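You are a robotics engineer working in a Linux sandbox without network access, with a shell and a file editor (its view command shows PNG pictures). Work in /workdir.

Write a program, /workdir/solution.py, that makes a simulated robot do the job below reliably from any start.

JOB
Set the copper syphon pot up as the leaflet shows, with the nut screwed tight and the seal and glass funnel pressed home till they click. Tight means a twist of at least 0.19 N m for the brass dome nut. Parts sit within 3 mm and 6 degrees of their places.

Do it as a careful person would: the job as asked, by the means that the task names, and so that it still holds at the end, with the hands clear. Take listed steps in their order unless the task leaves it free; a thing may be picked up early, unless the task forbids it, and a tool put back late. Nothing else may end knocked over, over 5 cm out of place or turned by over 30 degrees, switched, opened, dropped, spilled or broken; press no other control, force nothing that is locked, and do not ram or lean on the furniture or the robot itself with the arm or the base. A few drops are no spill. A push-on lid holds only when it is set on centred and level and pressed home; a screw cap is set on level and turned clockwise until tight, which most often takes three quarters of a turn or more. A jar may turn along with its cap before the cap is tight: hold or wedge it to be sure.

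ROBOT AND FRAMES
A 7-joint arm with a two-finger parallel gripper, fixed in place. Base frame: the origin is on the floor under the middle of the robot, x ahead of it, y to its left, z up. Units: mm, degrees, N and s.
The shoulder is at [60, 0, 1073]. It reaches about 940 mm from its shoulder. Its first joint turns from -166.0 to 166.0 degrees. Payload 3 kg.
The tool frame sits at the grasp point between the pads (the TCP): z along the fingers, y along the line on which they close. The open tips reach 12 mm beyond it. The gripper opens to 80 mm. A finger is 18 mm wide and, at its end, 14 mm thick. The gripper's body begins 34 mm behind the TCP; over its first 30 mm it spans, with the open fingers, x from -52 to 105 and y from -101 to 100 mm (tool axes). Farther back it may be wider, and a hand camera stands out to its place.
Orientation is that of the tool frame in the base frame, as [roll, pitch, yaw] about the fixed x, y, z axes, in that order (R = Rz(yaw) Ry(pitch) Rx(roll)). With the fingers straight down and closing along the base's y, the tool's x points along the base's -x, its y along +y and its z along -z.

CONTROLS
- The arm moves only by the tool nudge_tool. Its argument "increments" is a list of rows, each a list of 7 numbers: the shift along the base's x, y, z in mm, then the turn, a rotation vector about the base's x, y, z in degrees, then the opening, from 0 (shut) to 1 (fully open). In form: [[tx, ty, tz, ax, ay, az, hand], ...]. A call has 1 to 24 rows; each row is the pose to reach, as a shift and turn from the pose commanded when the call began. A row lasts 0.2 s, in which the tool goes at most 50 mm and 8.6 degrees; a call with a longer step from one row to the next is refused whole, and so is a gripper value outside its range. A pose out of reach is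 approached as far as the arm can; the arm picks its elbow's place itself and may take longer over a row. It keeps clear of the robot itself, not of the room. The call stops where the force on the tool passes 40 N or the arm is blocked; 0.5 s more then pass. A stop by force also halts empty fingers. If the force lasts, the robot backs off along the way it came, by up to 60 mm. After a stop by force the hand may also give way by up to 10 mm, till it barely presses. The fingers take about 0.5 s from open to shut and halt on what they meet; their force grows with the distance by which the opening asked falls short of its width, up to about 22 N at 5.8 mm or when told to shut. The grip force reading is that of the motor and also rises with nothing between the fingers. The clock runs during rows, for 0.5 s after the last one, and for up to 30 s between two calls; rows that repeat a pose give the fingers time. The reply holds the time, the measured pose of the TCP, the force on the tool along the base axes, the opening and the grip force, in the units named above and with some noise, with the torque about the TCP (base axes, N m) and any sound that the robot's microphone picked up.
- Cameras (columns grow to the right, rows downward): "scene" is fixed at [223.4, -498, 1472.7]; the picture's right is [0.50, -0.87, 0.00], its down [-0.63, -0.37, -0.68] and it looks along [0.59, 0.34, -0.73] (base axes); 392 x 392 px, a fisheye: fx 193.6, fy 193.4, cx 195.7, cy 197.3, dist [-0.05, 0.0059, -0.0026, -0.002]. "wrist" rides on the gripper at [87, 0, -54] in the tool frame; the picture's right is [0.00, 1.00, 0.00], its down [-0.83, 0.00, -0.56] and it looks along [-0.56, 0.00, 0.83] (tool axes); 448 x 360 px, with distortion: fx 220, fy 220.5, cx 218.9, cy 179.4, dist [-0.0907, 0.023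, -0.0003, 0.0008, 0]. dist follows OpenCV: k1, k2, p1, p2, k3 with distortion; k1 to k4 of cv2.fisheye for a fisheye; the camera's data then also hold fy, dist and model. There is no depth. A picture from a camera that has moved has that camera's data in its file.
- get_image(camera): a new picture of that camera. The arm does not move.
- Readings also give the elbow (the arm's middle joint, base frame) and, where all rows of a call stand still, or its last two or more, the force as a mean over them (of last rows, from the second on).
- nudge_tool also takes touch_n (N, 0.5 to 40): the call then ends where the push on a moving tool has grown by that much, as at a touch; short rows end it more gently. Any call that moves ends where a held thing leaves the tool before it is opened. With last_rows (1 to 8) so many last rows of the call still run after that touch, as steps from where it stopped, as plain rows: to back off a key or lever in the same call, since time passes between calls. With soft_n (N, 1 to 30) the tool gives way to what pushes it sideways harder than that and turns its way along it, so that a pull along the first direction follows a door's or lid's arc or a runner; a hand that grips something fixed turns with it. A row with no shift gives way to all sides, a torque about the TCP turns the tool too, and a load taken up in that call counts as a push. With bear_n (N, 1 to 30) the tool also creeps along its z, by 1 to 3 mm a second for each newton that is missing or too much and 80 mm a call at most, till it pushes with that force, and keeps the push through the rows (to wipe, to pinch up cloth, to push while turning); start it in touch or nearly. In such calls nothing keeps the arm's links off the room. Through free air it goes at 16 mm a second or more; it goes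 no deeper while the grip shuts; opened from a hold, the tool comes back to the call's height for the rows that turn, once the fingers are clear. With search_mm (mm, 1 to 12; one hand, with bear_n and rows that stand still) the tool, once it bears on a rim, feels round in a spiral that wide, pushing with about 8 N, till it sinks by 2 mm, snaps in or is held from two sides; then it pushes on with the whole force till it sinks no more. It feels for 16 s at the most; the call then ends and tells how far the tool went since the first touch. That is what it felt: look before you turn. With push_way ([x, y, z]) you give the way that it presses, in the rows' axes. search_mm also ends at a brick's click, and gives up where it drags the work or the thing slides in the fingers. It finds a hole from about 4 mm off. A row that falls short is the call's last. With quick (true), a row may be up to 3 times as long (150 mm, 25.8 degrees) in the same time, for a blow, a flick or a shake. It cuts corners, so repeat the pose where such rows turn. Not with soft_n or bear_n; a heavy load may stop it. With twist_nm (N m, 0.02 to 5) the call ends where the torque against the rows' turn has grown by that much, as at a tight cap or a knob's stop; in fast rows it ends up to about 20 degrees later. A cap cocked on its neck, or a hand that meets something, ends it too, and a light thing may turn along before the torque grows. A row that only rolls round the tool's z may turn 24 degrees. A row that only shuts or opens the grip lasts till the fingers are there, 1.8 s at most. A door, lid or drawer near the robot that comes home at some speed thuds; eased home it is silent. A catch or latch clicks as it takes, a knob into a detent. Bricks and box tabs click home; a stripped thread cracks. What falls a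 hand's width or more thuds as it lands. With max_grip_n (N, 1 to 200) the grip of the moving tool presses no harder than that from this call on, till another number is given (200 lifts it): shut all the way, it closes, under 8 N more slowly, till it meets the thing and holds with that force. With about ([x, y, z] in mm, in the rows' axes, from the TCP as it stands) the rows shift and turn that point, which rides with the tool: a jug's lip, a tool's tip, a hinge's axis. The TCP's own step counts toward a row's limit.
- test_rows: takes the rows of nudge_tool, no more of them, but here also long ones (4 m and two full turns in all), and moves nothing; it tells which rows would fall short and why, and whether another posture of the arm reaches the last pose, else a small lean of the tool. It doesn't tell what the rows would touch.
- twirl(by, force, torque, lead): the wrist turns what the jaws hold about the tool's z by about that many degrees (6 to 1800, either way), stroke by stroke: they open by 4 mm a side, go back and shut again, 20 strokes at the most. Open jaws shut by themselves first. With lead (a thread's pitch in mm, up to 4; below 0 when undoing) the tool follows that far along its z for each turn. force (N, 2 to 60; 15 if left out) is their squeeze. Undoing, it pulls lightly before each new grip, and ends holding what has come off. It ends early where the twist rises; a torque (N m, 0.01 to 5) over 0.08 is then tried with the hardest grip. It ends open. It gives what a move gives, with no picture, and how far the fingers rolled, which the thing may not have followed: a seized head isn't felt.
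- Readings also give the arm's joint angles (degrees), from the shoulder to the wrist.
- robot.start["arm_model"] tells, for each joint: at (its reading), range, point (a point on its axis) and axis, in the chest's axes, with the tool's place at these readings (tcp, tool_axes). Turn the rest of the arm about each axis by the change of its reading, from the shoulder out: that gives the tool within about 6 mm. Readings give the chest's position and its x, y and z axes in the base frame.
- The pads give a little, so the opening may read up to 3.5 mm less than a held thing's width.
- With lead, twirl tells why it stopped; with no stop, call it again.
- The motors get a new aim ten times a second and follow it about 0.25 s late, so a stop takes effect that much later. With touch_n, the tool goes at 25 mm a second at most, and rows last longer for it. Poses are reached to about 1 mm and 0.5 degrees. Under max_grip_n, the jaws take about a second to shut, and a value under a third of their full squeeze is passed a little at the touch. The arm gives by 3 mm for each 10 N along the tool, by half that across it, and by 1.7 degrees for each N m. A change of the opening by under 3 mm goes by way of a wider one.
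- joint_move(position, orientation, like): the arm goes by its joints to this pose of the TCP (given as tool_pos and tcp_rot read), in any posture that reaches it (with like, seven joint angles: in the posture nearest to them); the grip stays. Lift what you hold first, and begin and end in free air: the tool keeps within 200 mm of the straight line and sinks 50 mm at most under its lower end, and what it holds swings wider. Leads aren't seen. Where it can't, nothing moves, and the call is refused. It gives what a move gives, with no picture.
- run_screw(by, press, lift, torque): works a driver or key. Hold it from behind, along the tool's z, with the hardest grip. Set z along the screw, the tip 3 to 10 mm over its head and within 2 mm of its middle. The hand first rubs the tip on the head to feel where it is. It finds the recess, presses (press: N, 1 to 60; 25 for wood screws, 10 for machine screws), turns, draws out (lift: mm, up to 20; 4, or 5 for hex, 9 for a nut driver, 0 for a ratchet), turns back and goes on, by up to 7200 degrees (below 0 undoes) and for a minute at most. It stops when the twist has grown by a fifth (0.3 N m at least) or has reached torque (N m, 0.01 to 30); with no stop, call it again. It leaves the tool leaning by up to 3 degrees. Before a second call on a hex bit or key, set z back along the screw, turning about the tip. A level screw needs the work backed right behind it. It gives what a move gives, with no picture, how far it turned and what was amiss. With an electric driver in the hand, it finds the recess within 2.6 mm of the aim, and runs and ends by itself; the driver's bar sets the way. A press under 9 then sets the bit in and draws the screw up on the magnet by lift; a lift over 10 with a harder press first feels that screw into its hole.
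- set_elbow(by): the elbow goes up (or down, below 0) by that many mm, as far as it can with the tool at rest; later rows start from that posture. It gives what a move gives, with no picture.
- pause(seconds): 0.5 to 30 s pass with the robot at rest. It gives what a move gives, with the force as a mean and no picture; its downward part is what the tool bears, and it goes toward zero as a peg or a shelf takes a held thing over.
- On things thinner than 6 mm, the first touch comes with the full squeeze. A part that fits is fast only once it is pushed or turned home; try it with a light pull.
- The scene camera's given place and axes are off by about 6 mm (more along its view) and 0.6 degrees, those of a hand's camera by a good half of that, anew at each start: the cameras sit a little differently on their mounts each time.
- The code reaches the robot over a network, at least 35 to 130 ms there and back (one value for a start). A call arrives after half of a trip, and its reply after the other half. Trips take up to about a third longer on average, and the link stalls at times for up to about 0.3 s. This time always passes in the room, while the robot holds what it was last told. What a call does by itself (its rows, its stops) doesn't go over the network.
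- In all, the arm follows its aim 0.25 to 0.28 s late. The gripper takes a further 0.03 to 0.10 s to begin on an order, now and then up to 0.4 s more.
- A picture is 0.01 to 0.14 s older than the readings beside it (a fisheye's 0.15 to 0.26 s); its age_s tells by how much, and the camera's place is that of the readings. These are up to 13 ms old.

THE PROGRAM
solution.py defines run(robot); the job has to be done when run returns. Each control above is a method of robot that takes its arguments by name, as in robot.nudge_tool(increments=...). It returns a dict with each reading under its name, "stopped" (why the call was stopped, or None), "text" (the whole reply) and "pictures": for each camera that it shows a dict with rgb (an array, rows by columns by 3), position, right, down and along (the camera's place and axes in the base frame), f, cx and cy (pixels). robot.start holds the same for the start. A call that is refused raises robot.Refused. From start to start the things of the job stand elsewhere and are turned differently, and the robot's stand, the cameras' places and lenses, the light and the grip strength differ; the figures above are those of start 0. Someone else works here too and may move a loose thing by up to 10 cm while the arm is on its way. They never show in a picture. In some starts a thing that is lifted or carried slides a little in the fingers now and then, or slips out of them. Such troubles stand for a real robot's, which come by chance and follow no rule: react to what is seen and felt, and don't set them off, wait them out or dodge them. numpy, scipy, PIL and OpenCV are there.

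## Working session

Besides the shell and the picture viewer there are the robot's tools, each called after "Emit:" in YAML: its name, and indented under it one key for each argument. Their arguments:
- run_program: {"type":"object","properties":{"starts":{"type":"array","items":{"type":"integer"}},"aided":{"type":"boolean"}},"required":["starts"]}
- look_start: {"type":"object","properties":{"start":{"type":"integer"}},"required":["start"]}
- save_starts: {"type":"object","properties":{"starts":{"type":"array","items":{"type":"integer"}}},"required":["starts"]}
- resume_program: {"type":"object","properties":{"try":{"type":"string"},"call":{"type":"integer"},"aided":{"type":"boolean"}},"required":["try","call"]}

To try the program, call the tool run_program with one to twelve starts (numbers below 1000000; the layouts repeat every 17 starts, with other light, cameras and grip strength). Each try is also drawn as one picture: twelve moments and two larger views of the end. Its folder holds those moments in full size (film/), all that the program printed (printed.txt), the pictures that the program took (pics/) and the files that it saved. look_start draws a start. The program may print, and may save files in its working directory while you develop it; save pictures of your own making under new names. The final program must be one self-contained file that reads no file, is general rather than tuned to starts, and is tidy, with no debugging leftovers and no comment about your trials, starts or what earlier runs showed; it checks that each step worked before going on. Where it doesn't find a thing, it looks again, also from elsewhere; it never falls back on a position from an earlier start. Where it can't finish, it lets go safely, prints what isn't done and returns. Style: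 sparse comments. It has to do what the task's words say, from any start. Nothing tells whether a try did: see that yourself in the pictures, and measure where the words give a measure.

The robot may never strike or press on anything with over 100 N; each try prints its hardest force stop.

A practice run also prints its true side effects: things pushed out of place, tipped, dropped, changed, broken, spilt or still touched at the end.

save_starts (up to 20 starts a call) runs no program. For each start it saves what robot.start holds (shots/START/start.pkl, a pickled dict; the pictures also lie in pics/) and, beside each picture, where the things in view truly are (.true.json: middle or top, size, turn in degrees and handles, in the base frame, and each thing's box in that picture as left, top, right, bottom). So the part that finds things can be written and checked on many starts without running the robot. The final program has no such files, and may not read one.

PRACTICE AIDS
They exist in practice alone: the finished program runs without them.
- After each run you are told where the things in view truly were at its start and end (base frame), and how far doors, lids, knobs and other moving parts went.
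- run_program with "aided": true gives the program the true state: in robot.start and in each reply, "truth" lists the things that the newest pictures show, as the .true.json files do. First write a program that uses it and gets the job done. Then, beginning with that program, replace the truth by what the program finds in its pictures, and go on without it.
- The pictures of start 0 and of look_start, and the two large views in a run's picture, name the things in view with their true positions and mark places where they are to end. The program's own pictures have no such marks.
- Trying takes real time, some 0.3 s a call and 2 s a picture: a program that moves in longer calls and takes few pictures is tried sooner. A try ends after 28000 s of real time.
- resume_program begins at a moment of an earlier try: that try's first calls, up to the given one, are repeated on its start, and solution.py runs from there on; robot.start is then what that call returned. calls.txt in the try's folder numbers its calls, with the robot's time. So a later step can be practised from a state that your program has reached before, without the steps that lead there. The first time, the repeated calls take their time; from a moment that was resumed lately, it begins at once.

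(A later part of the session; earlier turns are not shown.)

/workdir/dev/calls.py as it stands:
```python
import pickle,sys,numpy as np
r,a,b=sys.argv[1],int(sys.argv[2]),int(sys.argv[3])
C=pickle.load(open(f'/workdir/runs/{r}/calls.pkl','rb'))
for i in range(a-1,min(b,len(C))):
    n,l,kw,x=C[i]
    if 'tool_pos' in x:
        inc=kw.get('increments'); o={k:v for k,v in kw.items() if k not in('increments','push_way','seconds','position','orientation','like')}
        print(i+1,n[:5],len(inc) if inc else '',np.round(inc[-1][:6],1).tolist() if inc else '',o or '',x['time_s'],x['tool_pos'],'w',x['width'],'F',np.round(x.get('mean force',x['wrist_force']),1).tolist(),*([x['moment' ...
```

```bash
cd /workdir; python3 dev/calls.py 042_start93 296 400 m | cut -c1-220; grep -c pop runs/0[234]*/log.txt | grep -v ':0'
```

```text
297 nudge 15 [0.1, -0.1, 115.1, 0.2, -0.2, -0.1]  734.4 [417.2, 757.2, 1087.2] w 70.6 F [0.2, -0.6, 0.1] [0.03, 0.01, -0.01] [179.9, 21.7, -115.2] [49.0, 50.0, 30.0, 52.0, -26.0, 61.0, 9.0]  
298 nudge 18 [130.0, -276.3, 102.7, -0.0, -0.0, -23.2]  739.5 [547.3, 480.8, 1190.1] w 70.6 F [-0.3, -0.3, -0.4] [0.02, 0.02, -0.04] [-179.9, 22.0, -138.6] [17.0, 11.0, 30.0, 96.0, -9.0, 53.0, 9.0]  
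299 pause    740.9 [547.2, 480.9, 1190.1] w 70.6 F [0.0, 0.0, -0.9] [-0.01, 0.02, 0.0] [-179.9, 22.0, -138.6] [17.0, 11.0, 30.0, 96.0, -9.0, 53.0, 9.0]  
301 nudge 4 [0.2, 0.5, -12.9, -0.1, 0.3, 0.3]  743.5 [547.6, 480.9, 1177.2] w 70.6 F [0.0, 0.0, -1.0] [0.0, 0.01, -0.04] [179.8, 21.6, -138.4] [17.0, 11.0, 30.0, 97.0, -9.0, 52.0, 8.0]  
302 nudge 2 [-0.1, 0.3, -0.2, -0.0, -0.1, -0.0]  744.4 [547.6, 482.1, 1176.7] w 70.6 F [-0.2, -0.1, -2.2] [-0.01, 0.0, -0.03] [179.8, 21.6, -138.4] [17.0, 12.0, 30.0, 97.0, -9.0, 52.0, 8.0]  
303 nudge 2 [-0.1, -0.4, 0.1, -0.0, -0.1, -0.0]  745.4 [547.7, 481.2, 1176.3] w 70.6 F [-0.3, 0.1, -0.8] [0.02, -0.01, 0.01] [-179.9, 22.0, -138.2] [17.0, 11.0, 30.0, 97.0, -9.0, 51.0, 9.0]  
304 nudge 24 [-0.1, 0.1, -47.3, -0.0, 0.1, -0.0] {'touch_n': 3} 747.4 [547.2, 481.3, 1166.4] w 70.6 F [0.7, 0.2, -0.2] [-0.05, 0.02, 0.0] [-179.9, 21.9, -138.2] [17.0, 11.0, 30.0, 98.0, -10.0, 50.0, 9.0] stopped in row 7
305 pause    748.8 [547.2, 481.3, 1166.5] w 70.6 F [-0.2, 0.1, -1.1] [-0.13, 0.12, -0.01] [-179.9, 21.9, -138.2] [17.0, 11.0, 30.0, 98.0, -10.0, 50.0, 9.0]  
307 nudge 8 [0.0, 0.0, 0.0, 0.0, 0.0, 0.0] {'bear_n': 3} 751.9 [546.9, 480.9, 1158.1] w 70.6 F [-0.3, -0.2, -0.8] [-0.03, 0.06, 0.01] [-179.9, 21.9, -138.2] [17.0, 12.0, 30.0, 100.0, -10.0, 49.0, 9.0]  
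308 nudge 8 [0.0, 0.0, 0.0, 0.0, 0.0, 0.0] {'bear_n': 6, 'search_mm': 3} 764.5 [546.7, 481.4, 1078.4] w 70.6 F [-0.1, 0.0, -1.1] [-0.03, -0.01, 0.07] [-179.9, 22.0, -138.2] [18.0, 15.0, 29.0, 107.0, -14.0, 38.0, 12.0]  
309 nudge 8 [0.0, 0.0, 0.0, 0.0, 0.0, 0.0] {'bear_n': 5} 766.6 [546.7, 481.4, 1072.2] w 70.6 F [-0.6, -0.9, 1.8] [-0.04, 0.12, 0.02] [-179.9, 21.9, -138.2] [18.0, 16.0, 28.0, 107.0, -14.0, 38.0, 12.0]  snap, pop
310 nudge 2 [1.2, 0.3, 1.2, -0.3, 0.8, -0.0]  767.6 [548.1, 481.3, 1072.3] w 70.6 F [-0.4, -0.7, 3.1] [0.03, 0.0, 0.03] [179.5, 21.4, -138.4] [18.0, 16.0, 29.0, 107.0, -13.0, 38.0, 11.0]  
311 nudge 8 [0.0, 0.0, 0.0, 0.0, 0.0, 0.0] {'bear_n': 5} 769.7 [547.9, 481.3, 1072.3] w 70.6 F [-0.5, -0.4, 3.6] [0.06, -0.04, 0.01] [179.5, 21.5, -138.4] [18.0, 16.0, 29.0, 107.0, -13.0, 38.0, 11.0]  
312 nudge 2 [-0.7, -1.0, 1.3, 0.5, -0.3, 0.0]  770.7 [547.6, 480.2, 1072.4] w 70.6 F [0.3, -0.4, 1.1] [0.06, -0.06, -0.01] [179.6, 21.6, -138.4] [18.0, 16.0, 29.0, 107.0, -13.0, 38.0, 11.0]  
313 nudge 8 [0.0, 0.0, 0.0, 0.0, 0.0, 0.0] {'bear_n': 5} 772.9 [547.5, 480.2, 1072.3] w 70.6 F [-0.0, -0.2, 3.5] [0.0, -0.05, 0.01] [179.6, 21.7, -138.4] [18.0, 16.0, 29.0, 107.0, -13.0, 38.0, 11.0]  
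314 nudge 2 [-0.7, -0.1, 1.3, 0.0, -0.4, 0.0]  773.8 [547.1, 480.1, 1072.2] w 70.6 F [-0.2, 0.0, 3.2] [0.03, 0.0, 0.03] [179.7, 21.9, -138.3] [18.0, 15.0, 29.0, 108.0, -13.0, 38.0, 12.0]  
315 nudge 8 [0.0, 0.0, 0.0, 0.0, 0.0, 0.0] {'bear_n': 7} 776.0 [547.1, 480.3, 1072.2] w 70.6 F [0.0, -0.4, 5.5] [0.0, 0.0, -0.01] [179.7, 22.0, -138.3] [18.0, 15.0, 29.0, 108.0, -13.0, 37.0, 12.0]  
316 nudge 2 [0.0, -0.1, 1.8, 0.0, 0.0, 0.0]  777.0 [547.1, 480.3, 1072.2] w 70.6 F [0.5, -0.4, 2.5] [0.0, -0.06, -0.01] [179.7, 22.0, -138.3] [18.0, 15.0, 29.0, 108.0, -13.0, 37.0, 12.0]  
317 nudge 8 [0.0, 0.0, 0.0, 0.0, 0.0, 0.0] {'bear_n': 7} 779.1 [547.0, 480.3, 1072.2] w 70.6 F [0.1, -0.3, 5.4] [0.01, -0.03, -0.01] [179.7, 22.0, -138.3] [18.0, 15.0, 29.0, 108.0, -13.0, 37.0, 12.0]  
318 nudge 2 [-0.4, -0.2, 1.7, 0.1, -0.2, -0.0]  780.1 [546.9, 480.2, 1072.2] w 70.6 F [0.5, -0.4, 3.0] [0.0, 0.01, 0.02] [179.7, 22.1, -138.3] [18.0, 15.0, 29.0, 108.0, -13.0, 37.0, 12.0]  
319 nudge 8 [0.0, 0.0, 0.0, 0.0, 0.0, 0.0] {'bear_n': 7} 782.3 [546.9, 480.2, 1072.2] w 70.6 F [0.3, -0.0, 5.5] [0.0, 0.07, -0.01] [179.7, 22.1, -138.3] [18.0, 15.0, 29.0, 108.0, -13.0, 37.0, 12.0]  
320 nudge 2 [1.1, -0.0, 1.7, -0.0, 0.6, 0.0]  783.2 [547.2, 480.3, 1072.2] w 70.6 F [-1.0, -0.1, 3.1] [-0.01, 0.08, -0.01] [179.6, 22.0, -138.3] [18.0, 15.0, 29.0, 108.0, -13.0, 38.0, 11.0]  
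321 nudge 8 [0.0, 0.0, 0.0, 0.0, 0.0, 0.0] {'bear_n': 10} 785.4 [547.3, 480.2, 1072.2] w 70.6 F [-0.8, -0.4, 8.1] [-0.06, -0.08, 0.0] [179.6, 22.0, -138.4] [18.0, 15.0, 29.0, 108.0, -13.0, 37.0, 11.0]  
322 nudge 2 [-1.4, 0.7, 2.5, -0.5, -0.6, 0.0]  786.3 [546.0, 480.4, 1072.2] w 70.6 F [0.4, -0.2, 4.8] [0.09, 0.02, -0.03] [-179.8, 22.2, -138.1] [18.0, 15.0, 28.0, 108.0, -14.0, 37.0, 12.0]  
323 nudge 8 [0.0, 0.0, 0.0, 0.0, 0.0, 0.0] {'bear_n': 10} 788.5 [545.9, 480.2, 1072.2] w 70.6 F [0.4, 0.0, 8.0] [0.11, 0.05, -0.01] [-179.9, 22.3, -138.2] [18.0, 15.0, 28.0, 108.0, -14.0, 37.0, 12.0]  
324 nudge 2 [0.9, -1.4, 2.5, 0.8, 0.4, 0.0]  789.5 [547.0, 479.0, 1072.1] w 70.6 F [0.2, 1.4, 4.0] [0.07, 0.01, 0.0] [179.5, 22.2, -138.4] [18.0, 15.0, 29.0, 108.0, -13.0, 37.0, 11.0]  
325 nudge 8 [0.0, 0.0, 0.0, 0.0, 0.0, 0.0] {'bear_n': 13} 791.6 [546.8, 479.2, 1072.0] w 70.6 F [-0.0, -0.3, 11.1] [-0.17, 0.08, -0.01] [179.7, 22.2, -138.3] [18.0, 15.0, 29.0, 108.0, -13.0, 37.0, 11.0]  
326 nudge 2 [1.1, 1.3, 3.3, -0.8, 0.6, 0.0]  792.6 [547.6, 479.8, 1072.2] w 70.6 F [-0.6, -0.7, 7.6] [-0.07, 0.0, 0.03] [179.6, 21.5, -138.3] [18.0, 16.0, 29.0, 107.0, -13.0, 38.0, 11.0]  
327 nudge 15 [-0.2, 1.6, 117.7, -0.1, -0.3, -0.2]  796.2 [548.1, 481.5, 1186.2] w 70.6 F [-0.4, -0.3, -1.6] [-0.01, -0.04, -0.01] [179.6, 21.3, -138.3] [18.0, 11.0, 30.0, 95.0, -8.0, 54.0, 8.0]  
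328 nudge 15 [-210.4, 35.0, -106.2, -14.6, 15.5, 1.0]  800.2 [337.3, 516.1, 1080.2] w 70.6 F [0.3, -0.8, -1.4] [0.02, -0.04, 0.0] [-179.6, 0.2, -137.4] [27.0, 8.0, 36.0, 109.0, -6.0, 65.0, 23.0]  
329 pause    801.6 [337.5, 516.1, 1080.4] w 70.6 F [0.1, -0.1, -1.5] [0.04, -0.02, -0.01] [-179.6, 0.2, -137.4] [27.0, 8.0, 36.0, 109.0, -5.0, 65.0, 23.0]  
331 nudge 13 [68.2, -161.4, -0.4, -0.1, 0.5, 60.2]  806.5 [405.5, 354.9, 1079.7] w 70.6 F [0.3, 0.8, -1.1] [0.04, 0.02, -0.03] [-180.0, -0.1, -77.3] [19.0, -10.0, 26.0, 128.0, 5.0, 62.0, -61.0]  
332 pause    807.9 [405.4, 355.1, 1079.4] w 70.6 F [0.1, 0.1, -1.4] [0.06, 0.0, 0.01] [179.9, -0.2, -77.3] [19.0, -10.0, 26.0, 128.0, 5.0, 62.0, -61.0]  
334 nudge 20 [141.2, 125.1, 110.5, 21.8, -7.1, -60.8]  814.1 [547.7, 479.9, 1190.2] w 70.6 F [-0.6, 0.5, -2.0] [0.0, 0.0, 0.02] [-180.0, 21.6, -138.3] [14.0, 11.0, 34.0, 95.0, -10.0, 54.0, 9.0]  
335 pause    815.4 [547.6, 479.2, 1189.6] w 70.6 F [0.4, -0.0, -1.2] [-0.01, 0.0, -0.02] [180.0, 21.6, -138.8] [14.0, 11.0, 34.0, 96.0, -10.0, 54.0, 9.0]  
337 nudge 4 [-1.0, 1.0, -12.4, 0.1, -0.0, 0.0]  818.0 [546.5, 480.9, 1177.9] w 70.6 F [-0.7, -0.3, -2.4] [-0.02, -0.03, -0.01] [-179.9, 21.6, -138.9] [14.0, 12.0, 34.0, 97.0, -10.0, 52.0, 10.0]  
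338 nudge 2 [0.1, -0.5, -0.7, 0.2, 0.0, 0.1]  819.0 [546.4, 481.2, 1177.1] w 70.6 F [-0.2, 0.4, -1.0] [-0.01, 0.0, -0.01] [179.7, 21.9, -138.5] [14.0, 11.0, 34.0, 97.0, -10.0, 51.0, 9.0]  
339 nudge 2 [0.1, -0.7, -0.1, -0.3, 0.0, -0.4]  819.9 [546.7, 480.6, 1176.1] w 70.6 F [-0.2, 0.3, -1.3] [0.0, 0.02, -0.01] [-179.9, 21.6, -138.8] [14.0, 12.0, 34.0, 97.0, -10.0, 52.0, 10.0]  
340 nudge 2 [-0.1, -0.2, 0.5, 0.2, 0.0, 0.0]  820.9 [546.7, 480.4, 1177.2] w 70.6 F [-0.2, 0.4, -2.0] [-0.01, -0.01, 0.01] [179.6, 21.9, -139.0] [14.0, 11.0, 34.0, 97.0, -10.0, 52.0, 10.0]  
341 nudge 24 [-0.0, -0.1, -47.7, -0.1, -0.0, 0.0] {'touch_n': 3} 826.3 [546.5, 479.8, 1129.3] w 70.6 F [-0.5, 0.1, -1.6] [0.01, 0.01, -0.02] [179.6, 21.9, -139.0] [14.0, 13.0, 33.0, 103.0, -12.0, 45.0, 11.0]  
342 nudge 24 [0.1, 0.3, -47.6, -0.2, -0.0, 0.0] {'touch_n': 3} 831.7 [545.8, 480.5, 1082.0] w 70.6 F [-0.4, 0.3, -1.2] [-0.01, 0.0, -0.01] [180.0, 21.6, -138.9] [15.0, 15.0, 32.0, 107.0, -15.0, 40.0, 13.0]  
343 nudge 10 [0.8, -0.3, -18.1, 0.1, -0.0, 0.1] {'touch_n': 3} 833.7 [546.5, 480.3, 1073.2] w 70.6 F [0.1, 0.6, 1.7] [0.02, 0.0, 0.03] [180.0, 21.6, -138.9] [16.0, 16.0, 32.0, 107.0, -15.0, 38.0, 14.0] stopped in row 7: 
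344 nudge 8 [0.0, 0.0, 0.0, 0.0, 0.0, 0.0] {'bear_n': 5} 835.8 [546.3, 480.2, 1072.3] w 70.6 F [-0.2, -0.2, 2.6] [0.13, -0.03, 0.01] [180.0, 21.8, -138.9] [15.0, 16.0, 31.0, 107.0, -15.0, 38.0, 14.0]  
345 nudge 2 [-0.5, -1.5, 1.2, 0.8, -0.2, -0.0]  836.8 [546.1, 478.6, 1072.3] w 70.6 F [-0.1, 0.8, 0.2] [0.05, 0.03, -0.03] [179.5, 22.2, -139.0] [15.0, 15.0, 32.0, 108.0, -15.0, 37.0, 13.0]  
346 nudge 8 [0.0, 0.0, 0.0, 0.0, 0.0, 0.0] {'bear_n': 5} 839.0 [546.1, 478.7, 1072.2] w 70.6 F [-0.2, 0.2, 3.3] [-0.01, 0.03, -0.01] [179.6, 22.2, -139.0] [15.0, 15.0, 32.0, 108.0, -15.0, 37.0, 13.0]  
347 nudge 2 [0.4, 0.2, 1.3, -0.1, 0.2, -0.0]  839.9 [546.1, 478.7, 1072.3] w 70.6 F [-0.6, 0.0, 1.5] [0.01, -0.03, 0.01] [179.6, 22.1, -139.0] [15.0, 15.0, 32.0, 108.0, -15.0, 37.0, 13.0]  
348 nudge 8 [0.0, 0.0, 0.0, 0.0, 0.0, 0.0] {'bear_n': 5} 842.1 [546.0, 478.7, 1072.2] w 70.6 F [0.0, 0.2, 3.7] [-0.05, 0.04, -0.03] [179.6, 22.1, -139.0] [15.0, 15.0, 32.0, 108.0, -15.0, 37.0, 13.0]  
349 nudge 2 [0.6, 0.8, 1.3, -0.4, 0.3, -0.0]  843.1 [546.7, 479.3, 1072.2] w 70.6 F [0.4, -0.8, 0.8] [-0.05, -0.04, 0.0] [179.5, 21.7, -139.1] [15.0, 16.0, 32.0, 107.0, -14.0, 38.0, 13.0]  
350 nudge 8 [0.0, 0.0, 0.0, 0.0, 0.0, 0.0] {'bear_n': 7} 845.2 [546.4, 479.1, 1072.1] w 70.6 F [-0.6, -0.6, 4.8] [-0.11, -0.05, -0.02] [179.5, 22.0, -139.1] [15.0, 16.0, 32.0, 108.0, -14.0, 38.0, 13.0]  
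351 nudge 2 [-0.9, 1.2, 1.8, -0.8, -0.4, 0.0]  846.2 [546.5, 480.8, 1072.3] w 70.6 F [0.2, 0.2, 1.9] [0.1, 0.01, -0.03] [-179.8, 21.5, -138.8] [16.0, 16.0, 31.0, 107.0, -16.0, 39.0, 14.0]  
352 nudge 8 [0.0, 0.0, 0.0, 0.0, 0.0, 0.0] {'bear_n': 7} 848.4 [546.4, 480.7, 1072.3] w 70.6 F [0.0, -0.4, 5.5] [0.07, -0.01, 0.0] [-179.8, 21.6, -138.8] [16.0, 16.0, 31.0, 107.0, -16.0, 38.0, 14.0]  
353 nudge 2 [-0.1, -1.1, 1.8, 0.6, -0.1, 0.0]  849.3 [546.4, 479.5, 1072.4] w 70.6 F [0.5, 1.7, 2.6] [0.12, -0.03, -0.01] [179.9, 21.9, -138.9] [15.0, 16.0, 31.0, 108.0, -15.0, 38.0, 13.0]  
354 nudge 8 [0.0, 0.0, 0.0, 0.0, 0.0, 0.0] {'bear_n': 7} 851.5 [546.4, 479.4, 1072.4] w 70.6 F [-0.1, 0.0, 5.2] [0.11, 0.06, 0.02] [179.9, 21.9, -138.9] [15.0, 16.0, 31.0, 108.0, -15.0, 38.0, 13.0]  
355 nudge 2 [0.8, -1.4, 1.7, 0.8, 0.5, 0.0]  852.5 [547.1, 478.6, 1072.2] w 70.6 F [0.0, 0.4, 2.3] [-0.02, -0.04, -0.06] [179.2, 22.0, -139.1] [15.0, 16.0, 32.0, 108.0, -14.0, 38.0, 13.0]  
356 nudge 8 [0.0, 0.0, 0.0, 0.0, 0.0, 0.0] {'bear_n': 10} 854.6 [547.0, 478.4, 1072.2] w 70.6 F [-0.4, -0.0, 7.8] [-0.04, -0.02, -0.03] [179.2, 22.1, -139.1] [15.0, 16.0, 32.0, 108.0, -14.0, 37.0, 13.0]  
357 nudge 2 [-0.4, 0.6, 2.5, -0.3, -0.2, -0.0]  855.6 [546.8, 478.7, 1072.2] w 70.6 F [0.2, 0.6, 5.1] [-0.05, -0.08, -0.03] [179.4, 22.1, -139.1] [15.0, 16.0, 32.0, 108.0, -14.0, 37.0, 13.0]  
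358 nudge 8 [0.0, 0.0, 0.0, 0.0, 0.0, 0.0] {'bear_n': 10} 857.7 [546.7, 478.7, 1072.1] w 70.6 F [-0.1, -0.2, 7.8] [-0.13, -0.07, 0.02] [179.4, 22.1, -139.1] [15.0, 16.0, 32.0, 108.0, -14.0, 37.0, 13.0]  
359 nudge 2 [-1.0, 1.4, 2.5, -0.8, -0.6, 0.0]  858.7 [545.5, 479.9, 1072.1] w 70.6 F [0.0, -0.1, 4.1] [0.08, 0.04, -0.01] [-179.6, 22.1, -138.7] [16.0, 16.0, 31.0, 108.0, -16.0, 38.0, 14.0]  
360 nudge 8 [0.0, 0.0, 0.0, 0.0, 0.0, 0.0] {'bear_n': 13} 860.9 [545.6, 479.6, 1072.0] w 70.6 F [-0.4, -0.7, 11.1] [0.03, 0.19, 0.02] [-179.8, 22.2, -138.8] [16.0, 16.0, 31.0, 108.0, -15.0, 37.0, 14.0]  
361 nudge 2 [1.3, -0.7, 3.3, 0.2, 0.8, -0.0]  861.9 [547.1, 479.5, 1072.1] w 70.6 F [0.1, -0.5, 6.2] [0.04, -0.09, 0.05] [179.6, 21.7, -139.0] [15.0, 16.0, 31.0, 107.0, -14.0, 38.0, 13.0]  
362 nudge 15 [-0.5, 0.7, 117.8, -0.2, -0.2, 0.1]  865.4 [546.6, 480.3, 1186.2] w 70.6 F [-0.4, 0.5, -1.6] [0.02, -0.03, -0.02] [179.9, 21.1, -138.9] [15.0, 12.0, 33.0, 96.0, -10.0, 54.0, 9.0]  
363 nudge 13 [-209.6, 35.2, -106.2, -14.2, 15.6, 1.6]  869.0 [337.1, 514.7, 1080.0] w 70.6 F [0.4, 0.0, -1.5] [0.04, 0.0, 0.0] [179.8, 0.3, -136.8] [22.0, 8.0, 41.0, 110.0, -5.0, 64.0, 22.0]  
364 pause    870.3 [337.0, 514.8, 1079.6] w 70.6 F [0.1, 0.0, -1.0] [0.01, -0.08, -0.01] [179.8, 0.3, -136.8] [22.0, 8.0, 41.0, 110.0, -5.0, 64.0, 22.0]  
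366 nudge 12 [68.0, -161.1, 0.4, -0.4, -0.1, 59.5]  875.0 [404.6, 354.0, 1080.2] w 70.6 F [0.3, 0.4, -0.8] [0.04, 0.0, 0.0] [179.9, -0.2, -77.9] [15.0, -11.0, 29.0, 128.0, 6.0, 62.0, -61.0]  
367 pause    876.3 [404.6, 354.3, 1080.3] w 70.6 F [-0.1, 0.1, -1.3] [0.02, -0.01, 0.03] [-180.0, -0.1, -77.4] [15.0, -11.0, 29.0, 128.0, 6.0, 62.0, -61.0]  
369 nudge 20 [142.1, 126.3, 109.6, 21.8, -7.0, -60.7]  882.8 [546.8, 480.8, 1188.3] w 70.6 F [-0.7, -0.1, -1.3] [0.02, 0.0, 0.01] [-179.9, 21.7, -139.0] [7.0, 12.0, 41.0, 96.0, -13.0, 54.0, 11.0]  
370 pause    884.1 [546.8, 480.3, 1188.5] w 70.6 F [-0.2, 0.2, -1.4] [0.0, 0.02, -0.01] [180.0, 21.7, -139.0] [7.0, 12.0, 41.0, 96.0, -13.0, 54.0, 11.0]  
372 nudge 4 [-0.1, 0.3, -11.3, 0.1, 0.1, 0.1]  887.0 [546.9, 480.3, 1178.6] w 70.6 F [-0.6, -0.8, -0.8] [0.02, 0.0, -0.01] [180.0, 21.6, -139.0] [7.0, 13.0, 41.0, 97.0, -13.0, 52.0, 11.0]  
373 nudge 2 [-0.2, 0.2, -1.4, 0.1, -0.0, 0.1]  888.1 [545.9, 480.5, 1177.1] w 70.6 F [0.0, 0.3, -0.7] [0.02, -0.01, 0.02] [180.0, 21.7, -139.0] [7.0, 12.0, 41.0, 97.0, -13.0, 52.0, 12.0]  
374 nudge 2 [0.5, 0.1, -0.1, 0.1, 0.1, 0.1]  889.1 [547.5, 481.6, 1176.7] w 70.6 F [-0.5, -0.4, -2.6] [0.0, -0.04, 0.04] [179.6, 21.9, -139.2] [7.0, 13.0, 41.0, 97.0, -13.0, 52.0, 11.0]  
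375 nudge 2 [-0.6, -0.7, 0.1, -0.3, -0.0, 0.2]  890.1 [546.5, 480.9, 1177.4] w 70.6 F [-0.4, -0.2, -1.4] [-0.03, -0.04, 0.03] [-180.0, 21.5, -138.5] [7.0, 13.0, 41.0, 97.0, -13.0, 52.0, 11.0]  
376 nudge 24 [0.1, -0.1, -47.8, 0.1, -0.0, -0.2] {'touch_n': 3} 895.5 [546.5, 480.6, 1129.6] w 70.6 F [-0.3, -0.2, -2.0] [0.02, -0.03, 0.0] [-180.0, 21.5, -138.5] [8.0, 14.0, 40.0, 102.0, -15.0, 46.0, 12.0]  
377 nudge 24 [0.1, -0.0, -47.8, 0.1, -0.1, -0.3] {'touch_n': 3} 900.8 [547.2, 480.4, 1081.7] w 70.6 F [0.7, -0.1, -0.7] [0.0, 0.01, -0.01] [179.7, 21.9, -139.1] [9.0, 16.0, 39.0, 106.0, -18.0, 40.0, 15.0]  
378 nudge 9 [-0.5, 0.2, -17.8, -0.3, 0.0, 0.1] {'touch_n': 3} 902.7 [547.4, 480.4, 1073.3] w 70.6 F [0.4, -1.2, -0.3] [0.02, 0.02, -0.01] [179.7, 21.8, -139.1] [9.0, 17.0, 38.0, 107.0, -18.0, 39.0, 16.0] stopped in row 6
379 nudge 8 [0.0, 0.0, 0.0, 0.0, 0.0, 0.0] {'bear_n': 5} 904.8 [547.2, 480.8, 1072.1] w 70.6 F [0.1, 0.4, 2.8] [0.13, -0.01, 0.0] [179.9, 21.9, -139.1] [10.0, 17.0, 38.0, 107.0, -19.0, 38.0, 16.0]  
380 nudge 2 [-0.1, -1.3, 1.2, 0.8, -0.1, 0.0]  905.8 [547.1, 479.3, 1072.1] w 70.6 F [0.5, -0.3, 0.9] [0.08, 0.0, 0.0] [179.5, 22.3, -139.2] [9.0, 17.0, 38.0, 108.0, -18.0, 38.0, 16.0]  
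381 nudge 8 [0.0, 0.0, 0.0, 0.0, 0.0, 0.0] {'bear_n': 5} 908.0 [546.8, 478.8, 1072.1] w 70.6 F [0.1, 0.4, 3.1] [0.04, 0.03, -0.01] [179.5, 22.3, -139.2] [9.0, 17.0, 38.0, 108.0, -18.0, 38.0, 15.0]  
382 nudge 2 [0.5, -0.4, 1.2, 0.3, 0.2, -0.0]  908.9 [547.8, 478.0, 1072.3] w 70.6 F [-0.4, 0.1, 1.5] [-0.14, -0.01, -0.01] [178.9, 22.2, -139.5] [9.0, 17.0, 38.0, 108.0, -17.0, 38.0, 15.0]  
383 nudge 8 [0.0, 0.0, 0.0, 0.0, 0.0, 0.0] {'bear_n': 5} 911.1 [547.4, 478.2, 1072.2] w 70.6 F [-0.2, -0.2, 3.5] [-0.13, -0.04, 0.03] [179.1, 22.3, -139.4] [9.0, 17.0, 38.0, 108.0, -18.0, 37.0, 15.0]  
384 nudge 2 [-0.6, 1.3, 1.3, -0.8, -0.3, -0.0]  912.0 [546.9, 479.7, 1072.2] w 70.6 F [0.2, -0.4, 0.5] [0.05, -0.02, 0.01] [179.8, 21.9, -139.1] [9.0, 17.0, 38.0, 107.0, -18.0, 38.0, 16.0]  
385 nudge 8 [0.0, 0.0, 0.0, 0.0, 0.0, 0.0] {'bear_n': 7} 914.2 [546.8, 479.6, 1072.1] w 70.6 F [-0.4, -0.6, 5.1] [0.0, 0.05, 0.03] [179.8, 22.0, -139.1] [9.0, 17.0, 38.0, 108.0, -18.0, 38.0, 16.0]  
386 nudge 2 [0.6, -0.2, 1.7, -0.0, 0.4, -0.0]  915.2 [546.8, 479.7, 1072.1] w 70.6 F [0.1, -0.1, 3.2] [0.0, 0.03, 0.01] [179.8, 22.0, -139.1] [9.0, 17.0, 38.0, 108.0, -18.0, 38.0, 16.0]  
387 nudge 8 [0.0, 0.0, 0.0, 0.0, 0.0, 0.0] {'bear_n': 7} 917.4 [546.8, 479.7, 1072.1] w 70.6 F [-0.2, -0.7, 5.0] [-0.01, 0.05, 0.0] [179.8, 22.1, -139.1] [9.0, 17.0, 38.0, 108.0, -18.0, 38.0, 16.0]  
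388 nudge 2 [0.7, -0.1, 1.8, -0.1, 0.4, -0.0]  918.4 [547.8, 479.5, 1072.4] w 70.6 F [0.8, 0.5, 1.6] [-0.01, -0.11, 0.01] [179.4, 21.7, -139.2] [9.0, 17.0, 38.0, 107.0, -18.0, 39.0, 15.0]  
389 nudge 8 [0.0, 0.0, 0.0, 0.0, 0.0, 0.0] {'bear_n': 7} 920.5 [547.6, 479.5, 1072.3] w 70.6 F [-0.1, -0.3, 5.6] [0.0, -0.12, 0.01] [179.5, 21.8, -139.1] [9.0, 17.0, 38.0, 107.0, -18.0, 38.0, 15.0]  
390 nudge 2 [-1.4, -0.1, 1.8, 0.0, -0.8, -0.0]  921.5 [546.6, 479.6, 1072.0] w 70.6 F [1.2, 0.2, 1.2] [0.01, 0.05, -0.02] [179.8, 22.2, -139.0] [9.0, 17.0, 38.0, 108.0, -18.0, 38.0, 16.0]  
391 nudge 8 [0.0, 0.0, 0.0, 0.0, 0.0, 0.0] {'bear_n': 10} 923.6 [546.5, 479.6, 1071.9] w 70.6 F [0.5, -0.8, 7.7] [-0.04, 0.11, -0.04] [179.8, 22.2, -139.0] [9.0, 17.0, 38.0, 108.0, -18.0, 38.0, 16.0]  
392 nudge 2 [1.6, 0.3, 2.5, -0.3, 0.8, 0.0]  924.6 [547.9, 480.0, 1072.4] w 70.6 F [0.6, 0.9, 4.4] [0.05, -0.15, 0.04] [179.6, 21.5, -139.1] [9.0, 17.0, 38.0, 107.0, -18.0, 39.0, 15.0]  
393 nudge 8 [0.0, 0.0, 0.0, 0.0, 0.0, 0.0] {'bear_n': 10} 926.8 [547.6, 479.8, 1072.3] w 70.6 F [-0.4, 0.3, 8.2] [0.1, -0.1, 0.01] [179.6, 21.7, -139.0] [9.0, 17.0, 38.0, 107.0, -18.0, 39.0, 15.0]  
394 nudge 2 [-1.6, -1.3, 2.5, 0.8, -0.8, 0.0]  927.7 [546.4, 478.2, 1072.2] w 70.6 F [-0.4, -0.4, 4.4] [-0.1, 0.01, 0.01] [179.5, 22.5, -139.1] [9.0, 16.0, 38.0, 108.0, -18.0, 37.0, 15.0]  
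395 nudge 8 [0.0, 0.0, 0.0, 0.0, 0.0, 0.0] {'bear_n': 13} 929.9 [546.2, 478.5, 1072.2] w 70.6 F [0.2, 0.2, 10.7] [-0.2, 0.13, 0.02] [179.7, 22.5, -139.0] [9.0, 16.0, 38.0, 108.0, -18.0, 37.0, 15.0]  
396 nudge 2 [1.5, 1.5, 3.3, -0.8, 0.8, -0.0]  930.9 [548.1, 479.9, 1072.2] w 70.6 F [-0.2, -0.8, 5.7] [0.05, -0.02, 0.02] [179.7, 21.3, -138.9] [10.0, 17.0, 38.0, 107.0, -18.0, 39.0, 15.0]  
397 nudge 15 [-1.4, 0.7, 117.7, 0.1, -0.4, -0.1]  934.4 [546.9, 480.2, 1186.3] w 70.6 F [0.5, 0.5, -1.3] [0.01, 0.03, -0.01] [179.7, 21.8, -139.0] [9.0, 12.0, 40.0, 96.0, -12.0, 53.0, 10.0]  
398 nudge 18 [-129.8, 276.9, -99.4, -0.2, -0.1, 23.7]  939.1 [416.5, 757.7, 1087.5] w 70.6 F [-0.1, 0.5, -0.6] [0.01, 0.01, 0.0] [-179.7, 21.5, -115.3] [47.0, 52.0, 36.0, 51.0, -32.0, 63.0, 11.0]  
399 nudge 1 [0.6, -0.6, -0.6, 0.3, 0.3, 0.2]  939.9 [417.7, 756.3, 1086.4] w 70.6 F [0.2, 0.1, -2.0] [0.0, 0.0, 0.02] [179.6, 21.8, -115.0] [46.0, 51.0, 36.0, 52.0, -31.0, 62.0, 10.0]  
400 nudge 2 [-0.4, 0.5, 0.3, -0.2, -0.2, -0.3]  940.8 [417.3, 756.8, 1086.6] w 70.6 F [-0.2, -0.4, -1.6] [0.02, 0.04, 0.0] [179.6, 21.8, -115.6] [46.0, 51.0, 36.0, 52.0, -31.0, 62.0, 11.0]  
runs/023_start6/log.txt:1
runs/027_start20/log.txt:1
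runs/042_start93/log.txt:1
```

```bash
cd /workdir; cat dev/log.py; cat dev/calls.py; cat dev/build.sh; ls runs/042_start93; cat runs/042_start93/printed.txt | tail -30 | cut -c1-200
```

```text
# ---- dev logging
import pickle, os, time, traceback
SHOTS, CALLS, TRUTH, LABEL, LOG, FRESH = [], [], {}, [''], [], []
KEY = {'holder': 'wick holder', 'arm': 'fork arm'}
def short(n): n = n.split()[-1]; return KEY.get(n, n)
def L(*a): LOG.append(f'[{len(CALLS)}] ' + ' '.join(str(np.round(x, 1).tolist()) if isinstance(x, np.ndarray) else f'{x:.2f}' if isinstance(x, float) else str(x) for x in a))
class Spy:
    def __init__(s, robot):
        s._r = robot; s.start = robot.start; s.Refused = robot.Refused; s.last = robot.start; s._truth(robot.start)
    def _truth(s, r):
        if r.get('truth') is not None: FRESH[:] = [short(t['name']) for t in r['truth']]
        for t in r.get('truth') or []: TRUTH[short(t['name'])] = t
    def __getattr__(s, n):
        f = getattr(s._r, n)
        def g(**kw):
            r = f(**kw); s._truth(r)
            if n == 'get_image':
                SHOTS.append(dict(name=LABEL[0], pic=r['pictures'][kw['camera']], p=np.array(s.last['tool_pos']), R=Rotation.from_euler('xyz', s.last['tcp_rot'], degrees=True).as_matrix(), width=s.last['width'], truth=dict(TRUTH), fresh=[t['name'] for t in r.get('truth') or []], call=len(CALLS),
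                                  mount=JOB[0].arm.mount, places=dict(JOB[0].places), held=JOB[0].held, hold=JOB[0].hold))
                L('  shot', len(SHOTS) - 1)
            elif 'tool_pos' in r: s.last = r
            CALLS.append((n, LABEL[0], kw, {k: v for k, v in r.items() if k not in ('pictures', 'truth')}))
            opts = {k: v for k, v in kw.items() if k not in ('increments', 'push_way', 'camera', 'seconds')}
            if r.get('stopped') or r.get('heard') or 'bear_n' in kw or n in ('twirl', 'joint_move'):
                L('  ', n, opts if n != 'joint_move' else '', r['tool_pos'], 'F', r.get('mean force', r['wrist_force']), 'w', r['width'], (r.get('stopped') or '')[:70], r.get('heard') or '', r.get('fingers rolled', ''))
            return r
        return g
JOB = []
def err(name, T):
    if name not in FRESH or T is None: return 'no truth'
    t = TRUTH[name]; d = apply(T, SHAPES[name].middle) - t['centre']
    return f"err {d.round(1).tolist()} tilt {tilt(T):.1f}/{t['tilt']}" + ('' if SHAPES[name].round else f" yaw {heading(T[:3, 0]):.1f}/{t['yaw']}")
def hook(cls, name, after=None, before=None):
    f = getattr(cls, name)
    def g(s, *a, **k):
        if before: before(s, *a, **k)
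        r = f(s, *a, **k)
        if after: after(s, r, *a, **k)
        return r
    setattr(cls, name, g)
QS = []
LAST = ['']
_print = print
def print(*a): LAST[0] = str(a[0]); _print(*a)
def qs(): r = ' '.join(f'{q:.2f}' for q in QS[-8:]); QS.clear(); return 'q ' + r
def lab(x):
    def f(s, step, *a, **k): LABEL[0] = step.name + ' ' + x; L('==', LABEL[0], LAST[0] if x == 'REGROUP' else '', 't', s.arm.reply['time_s'])
    return f
hook(Scout, 'fit', lambda s, r, *a, **k: QS.append(r[1]))
hook(Scout, 'settle_on', lambda s, r, name, *a: L('see', name, err(name, r) if r is not None else 'NONE', qs()))
hook(Scout, 'seek', before=lambda s, n, *g: L('SEEK', n))
def fits(n, r): return '; '.join(f"{q:.2f} t{tilt(T):.0f} h{heading(T[:3, 2]):.0f} " + str((apply(T, SHAPES[n].middle) - TRUTH[n]['centre'] if n in TRUTH else T[:3, 3]).round().astype(int).tolist()).replace(' ', '') for q, T in r[:5])
hook(Scout, 'sightings', lambda s, r, n, v, a, reach, *x, **k: reach > 30 and (L('sight', n, TRUTH.get(n, {}).get('tilt'), fits(n, r)), qs()))
hook(Scout, 'judge', lambda s, r, n, *a: (L('judge', n, TRUTH.get(n, {}).get('tilt'), fits(n, r)), qs()))
hook(Job, 'set_down', before=lab('set_down'))
hook(Scout, 'survey', lambda s, r: L('table', s.bench.table, err('stand', s.places['stand'])))
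hook(Job, 'pick', lambda s, r, st: L('picked', s.arm.width, 'lean', s.grip.lean, 'yaw', facing(s.arm.tool), qs()), lab('pick'))
hook(Job, 'place', before=lab('place'))
hook(Job, 'regroup', before=lab('REGROUP'))
hook(Job, 'measure_hold', lambda s, r, v: L('hold', err(s.held, v.tool @ s.hold), s.hold[:3, 3], qs()))
hook(Job, 'follow', lambda s, r, n, v: L('follow', n, err(n, s.places[n]), qs()))
hook(Arm, 'roll', lambda s, r, d, *a, **k: L('roll', float(d), 'moment', s.reply['moment'][2], 'grip', s.reply['grip_force'], 'q7', s.joints[6], s.tool[:3, 3]))
hook(Job, 'reach_depth', lambda s, r, st: L('depth after', s.shortfall(st)), lambda s, st: L('depth', s.shortfall(st), 'off', ((s.arm.tool @ s.hold) - s.seat(st))[:2, 3]))
hook(Job, 'release', lambda s, r, st: L('placed', err(st.name, s.places[st.name]), 'off seat', (s.places[st.name] - s.seat(st))[:3, 3], qs(), *([err('fork arm', s.places['fork arm']), 'nutyaw', TRUTH.get('nut', {}).get('yaw')] if st.name == 'nut' else [])), lambda s, st: L('release', s.shortfall(st)))
hook(Job, 'clasp', lambda s, r, st: L('clasp', s.arm.tool[:3, 3], s.arm.force, 'nutyaw', TRUTH.get('nut', {}).get('yaw'), TRUTH.get('stand', {}).get('yaw')))
hook(Job, 'tighten', before=lambda s, st: L('nut yaw before', TRUTH.get('nut', {}).get('yaw')))
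hook(Job, '__init__', lambda s, r, robot: JOB.append(s))
_run = run
def run(robot):
    t = time.time()
    try: _run(Spy(robot))
    except Exception: L(traceback.format_exc()); print(traceback.format_exc()[-600:])
    finally:
        L('real', time.time() - t, 'cpu', time.process_time())
        open('log.txt', 'w').write('\n'.join(LOG) + '\n')
        for x in SHOTS: x['pic'] = dict(x['pic'], rgb=cv2.imencode('.webp', np.asarray(x['pic']['rgb']), [cv2.IMWRITE_WEBP_QUALITY, 101])[1])
        pickle.dump(SHOTS, open('shots.pkl', 'wb')); pickle.dump(CALLS, open('calls.pkl', 'wb'))
import pickle,sys,numpy as np
r,a,b=sys.argv[1],int(sys.argv[2]),int(sys.argv[3])
C=pickle.load(open(f'/workdir/runs/{r}/calls.pkl','rb'))
for i in range(a-1,min(b,len(C))):
    n,l,kw,x=C[i]
    if 'tool_pos' in x:
        inc=kw.get('increments'); o={k:v for k,v in kw.items() if k not in('increments','push_way','seconds','position','orientation','like')}
        print(i+1,n[:5],len(inc) if inc else '',np.round(inc[-1][:6],1).tolist() if inc else '',o or '',x['time_s'],x['tool_pos'],'w',x['width'],'F',np.round(x.get('mean force',x['wrist_force']),1).tolist(),*([x['moment'],x['tcp_rot'],np.round(x['joint angles']).tolist()] if len(sys.argv)>4 else []),(x['stopped'] or '')[:60],x.get('heard') or '')
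#!/bin/bash
cd /workdir; cat src/[1-8]*.py $@ > solution.py; python3 -c "import solution" && wc -l solution.py
calls.pkl
calls.txt
film
film.png
log.txt
pics
printed.txt
shots.pkl
solution.py
funnel: it does not click home
funnel: it does not click home
funnel: it does not click home
funnel: it is not found
funnel: it is not found
funnel: it is not found
Stopped: the funnel would not go in its place. Not done: funnel, filter, lid, stirrer.
```

```bash
cd /workdir; for r in 023_start6 027_start20; do echo == $r; grep -n -B8 -A14 pop runs/$r/log.txt | cut -c1-190; done; echo; grep -n -A30 '== seal place' runs/042_start93/log.txt | cut -c1-190; grep -n -A22 '== funnel place' runs/042_start93/log.txt | head -30| cut -c1-190
```

```text
== 023_start6
271-[498]   shot 70
272-[499] hold err [-0.2, 0.3, -0.5] tilt 0.3/0 [6.3, -0.1, 28.5] q 0.66 0.66 0.40 0.16
273-[499] stand [534.4, 492.0] err [-0.6, -1.0, 2.3] tilt 0.0/0 yaw -45.1/-45.0 q 0.59
274-[499] onto err [-0.1, 0.1, 0.4] tilt 0.0/0 q 0.54
275-[511]   shot 71
276-[512] hold err [0.4, 0.3, -1.0] tilt 0.4/0 [6.4, -0.0, 28.4] q 0.67 0.67 0.40 0.24
277-[512] stand [534.7, 492.1] err [-0.3, -0.9, 2.3] tilt 0.0/0 yaw -45.2/-45.0 q 0.56
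278-[512] onto err [0.0, 0.1, 0.4] tilt 0.0/0 q 0.56
279:[518]    nudge_tool {'touch_n': 3} [546.9, 479.7, 1104.0] F [-0.1, -0.3, 0.1] w 16.00 stopped in row 9: the force on the tool changed by as much as was aske pop 
280-[518] depth -0.35 off [0.8, 0.7]
281-[519] depth after -0.35
282-[519] release -0.35
283-[522]   shot 72
284-[523] stand [534.5, 492.2] err [-0.5, -0.8, 2.3] tilt 0.0/0 yaw -45.2/-45.0 q 0.61
285-[523] placed err [-0.2, -0.6, -0.3] tilt 0.0/0 off seat [0.9, 0.2, -0.2] q 0.67
286-[523] == stirrer pick t 902.90
287-[525]   shot 73
288-[526] see stirrer err [-0.2, 3.6, -0.3] tilt 0.0/0 yaw -46.4/-47.0 q 0.72
289-[535]   shot 74
290-[537] picked 3.60 lean 50 yaw 98.15 q 0.70
291-[537] == stirrer place t 927.40
292-[538]   shot 75
293-[539] hold err [-0.0, -0.3, -0.2] tilt 0.2/3 yaw 96.7/-82.0 [97.8, -0.2, 90.2] q 0.69 0.70 0.68 0.64
== 027_start20
305-[426] see lid err [0.4, -0.4, -0.4] tilt 0.0/0 q 0.56
306-[426] placed err [0.4, -0.4, -0.4] tilt 0.0/0 off seat [-0.1, -0.2, 0.0] q 
307-[426] == stirrer pick  t 907.80
308-[428]   shot 69
309-[429] see stirrer err [-0.4, -0.3, 0.0] tilt 0.0/0 yaw -31.3/-32.0 q 0.67
310-[439]   shot 70
311-[441] picked 3.50 lean 50 yaw 7.28 q 0.55
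312-[441] == stirrer place  t 931.20
313:[444]    nudge_tool {} [654.6, 421.3, 952.9] F [-0.3, 0.5, -3.8] w 4.20  pop 
314-[445]   shot 71
315-[446] hold err [10.5, -9.9, -15.7] tilt 0.4/33 yaw 135.1/136.0 [92.0, -0.1, 86.3] q 0.10 0.12 0.12 0.10 0.14 0.15 0.11
316-[446] follow stand err [-0.1, -1.2, 2.6] tilt 0.0/0 yaw -45.2/-45.0 q 0.09
317-[446] == stirrer REGROUP stirrer: the stand is not where it was t 949.20
318-[446] SEEK stand
319-[449]   shot 72
320-[452]   shot 73
321-[453] see stand err [-0.5, -0.3, 2.6] tilt 0.0/0 yaw -45.0/-45.0 q 0.53
322-[453] == stirrer place  t 963.20
323-[457]   shot 74
324-[458] hold err [1.0, -2.2, -11.2] tilt 8.0/26 yaw 135.7/135.0 [79.7, 1.7, 97.4] q 0.16 0.16 0.14 0.12 0.35 0.32 0.33
325-[458] follow stand err [-0.5, -0.3, 2.6] tilt 0.0/0 yaw -45.0/-45.0 q 0.27
326-[465]   shot 75
327-[466] hold err [1.9, -2.6, -11.1] tilt 0.2/18 yaw 135.1/135.0 [79.7, 1.7, 97.4] q 0.41 0.41 0.42 0.40 0.43 0.46 0.48

208:[271] == seal place  t 694.30
209-[273]   shot 49
210-[274] hold err [0.9, 0.9, -0.0] tilt 0.4/0 [-0.8, 0.1, 24.9] q 0.59 0.60 0.59 0.20 0.66 0.66 0.25
211-[274] follow stand err [0.4, 0.4, 2.6] tilt 0.0/0 yaw -46.6/-47.0 q 0.61
212-[274] follow globe err [0.4, -0.2, -0.0] tilt 0.0/0 q 0.61
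213-[279]    nudge_tool {'touch_n': 3} [545.8, 480.7, 974.5] F [0.8, -0.6, -1.6] w 40.10 stopped in row 11: the force on the tool changed by as much as was ask snap 
214-[279] depth -0.40 off [-0.0, 0.6]
215-[279] depth after -0.40
216-[280] release -0.10
217-[283]   shot 50
218-[284] follow stand err [-0.1, 0.6, 2.6] tilt 0.0/0 yaw -46.4/-47.0 q 0.59
219-[284] see seal err [-0.0, -0.4, 0.0] tilt 0.0/0 q 0.68
220-[284] placed err [-0.0, -0.4, 0.0] tilt 0.0/0 off seat [1.0, -0.4, 0.0] q 
221-[284] == funnel pick  t 714.20
222-[286]   shot 51
223-[287] see funnel err [0.0, -0.3, 0.5] tilt 0.0/0 q 0.56 0.56 0.56
224-[295]   shot 52
225-[297] picked 70.60 lean 22 yaw 64.84 q 0.40
226-[297] == funnel place  t 734.40
227-[299]   shot 53
228-[300] hold err [-0.5, -0.3, 0.7] tilt 0.4/0 [74.3, -0.4, 185.6] q 0.43 0.42 0.37 0.29 0.45 0.39 0.29
229-[300] follow stand err [-0.1, 0.6, 2.6] tilt 0.0/0 yaw -46.4/-47.0 q 0.26
230-[300] follow seal err [0.1, 0.1, 0.0] tilt 0.0/0 q 0.54
231-[304]    nudge_tool {'touch_n': 3} [547.2, 481.3, 1166.4] F [0.7, 0.2, -0.2] w 70.60 stopped in row 7: the force on the tool changed by as much as was aske  
232-[304] depth 94.50 off [0.8, -0.1]
233-[305]   shot 54
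234-[306] hold err [-0.6, -0.0, 0.1] tilt 0.3/0 [74.3, -0.4, 185.6] q 0.43 0.42 0.37 0.30 0.45 0.39 0.31
235-[307]    nudge_tool {'bear_n': 3} [546.9, 480.9, 1158.1] F [-0.26, -0.23, -0.82] w 70.60   
236-[308]    nudge_tool {'bear_n': 6, 'search_mm': 3} [546.7, 481.4, 1078.4] F [-0.11, 0.04, -1.1] w 70.60   
237-[308] depth after 6.50
238-[309]    nudge_tool {'bear_n': 5} [546.7, 481.4, 1072.2] F [-0.64, -0.86, 1.84] w 70.60  snap, pop 
226:[297] == funnel place  t 734.40
227-[299]   shot 53
228-[300] hold err [-0.5, -0.3, 0.7] tilt 0.4/0 [74.3, -0.4, 185.6] q 0.43 0.42 0.37 0.29 0.45 0.39 0.29
229-[300] follow stand err [-0.1, 0.6, 2.6] tilt 0.0/0 yaw -46.4/-47.0 q 0.26
230-[300] follow seal err [0.1, 0.1, 0.0] tilt 0.0/0 q 0.54
231-[304]    nudge_tool {'touch_n': 3} [547.2, 481.3, 1166.4] F [0.7, 0.2, -0.2] w 70.60 stopped in row 7: the force on the tool changed by as much as was aske  
232-[304] depth 94.50 off [0.8, -0.1]
233-[305]   shot 54
234-[306] hold err [-0.6, -0.0, 0.1] tilt 0.3/0 [74.3, -0.4, 185.6] q 0.43 0.42 0.37 0.30 0.45 0.39 0.31
235-[307]    nudge_tool {'bear_n': 3} [546.9, 480.9, 1158.1] F [-0.26, -0.23, -0.82] w 70.60   
236-[308]    nudge_tool {'bear_n': 6, 'search_mm': 3} [546.7, 481.4, 1078.4] F [-0.11, 0.04, -1.1] w 70.60   
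237-[308] depth after 6.50
238-[309]    nudge_tool {'bear_n': 5} [546.7, 481.4, 1072.2] F [-0.64, -0.86, 1.84] w 70.60  snap, pop 
239-[311]    nudge_tool {'bear_n': 5} [547.9, 481.3, 1072.3] F [-0.5, -0.4, 3.58] w 70.60   
240-[313]    nudge_tool {'bear_n': 5} [547.5, 480.2, 1072.3] F [-0.05, -0.22, 3.53] w 70.60   
241-[315]    nudge_tool {'bear_n': 7} [547.1, 480.3, 1072.2] F [0.01, -0.44, 5.51] w 70.60   
242-[317]    nudge_tool {'bear_n': 7} [547.0, 480.3, 1072.2] F [0.07, -0.32, 5.44] w 70.60   
243-[319]    nudge_tool {'bear_n': 7} [546.9, 480.2, 1072.2] F [0.27, -0.01, 5.51] w 70.60   
244-[321]    nudge_tool {'bear_n': 10} [547.3, 480.2, 1072.2] F [-0.8, -0.39, 8.08] w 70.60   
245-[323]    nudge_tool {'bear_n': 10} [545.9, 480.2, 1072.2] F [0.44, 0.05, 8.03] w 70.60   
246-[325]    nudge_tool {'bear_n': 13} [546.8, 479.2, 1072.0] F [-0.02, -0.28, 11.1] w 70.60   
247-[326] == funnel REGROUP funnel: it does not click home t 792.60
248-[327] SEEK stand
--
254:[333] == funnel place  t 807.90
255-[335]   shot 57
256-[336] hold err [0.3, 0.7, 1.2] tilt 0.1/1 [74.3, -0.4, 185.6] q 0.33 0.36 0.30 0.22 0.39 0.33 0.24
257-[336] follow stand err [-0.7, -0.4, 2.6] tilt 0.0/0 yaw -46.8/-47.0 q 0.30
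258-[336] follow seal err [-0.6, 1.9, -117.0] tilt 0.0/1 q 0.22
259-[343]    nudge_tool {'touch_n': 3} [546.5, 480.3, 1073.2] F [0.1, 0.6, 1.7] w 70.60 stopped in row 7: the force on the tool changed by as much as was aske  
```

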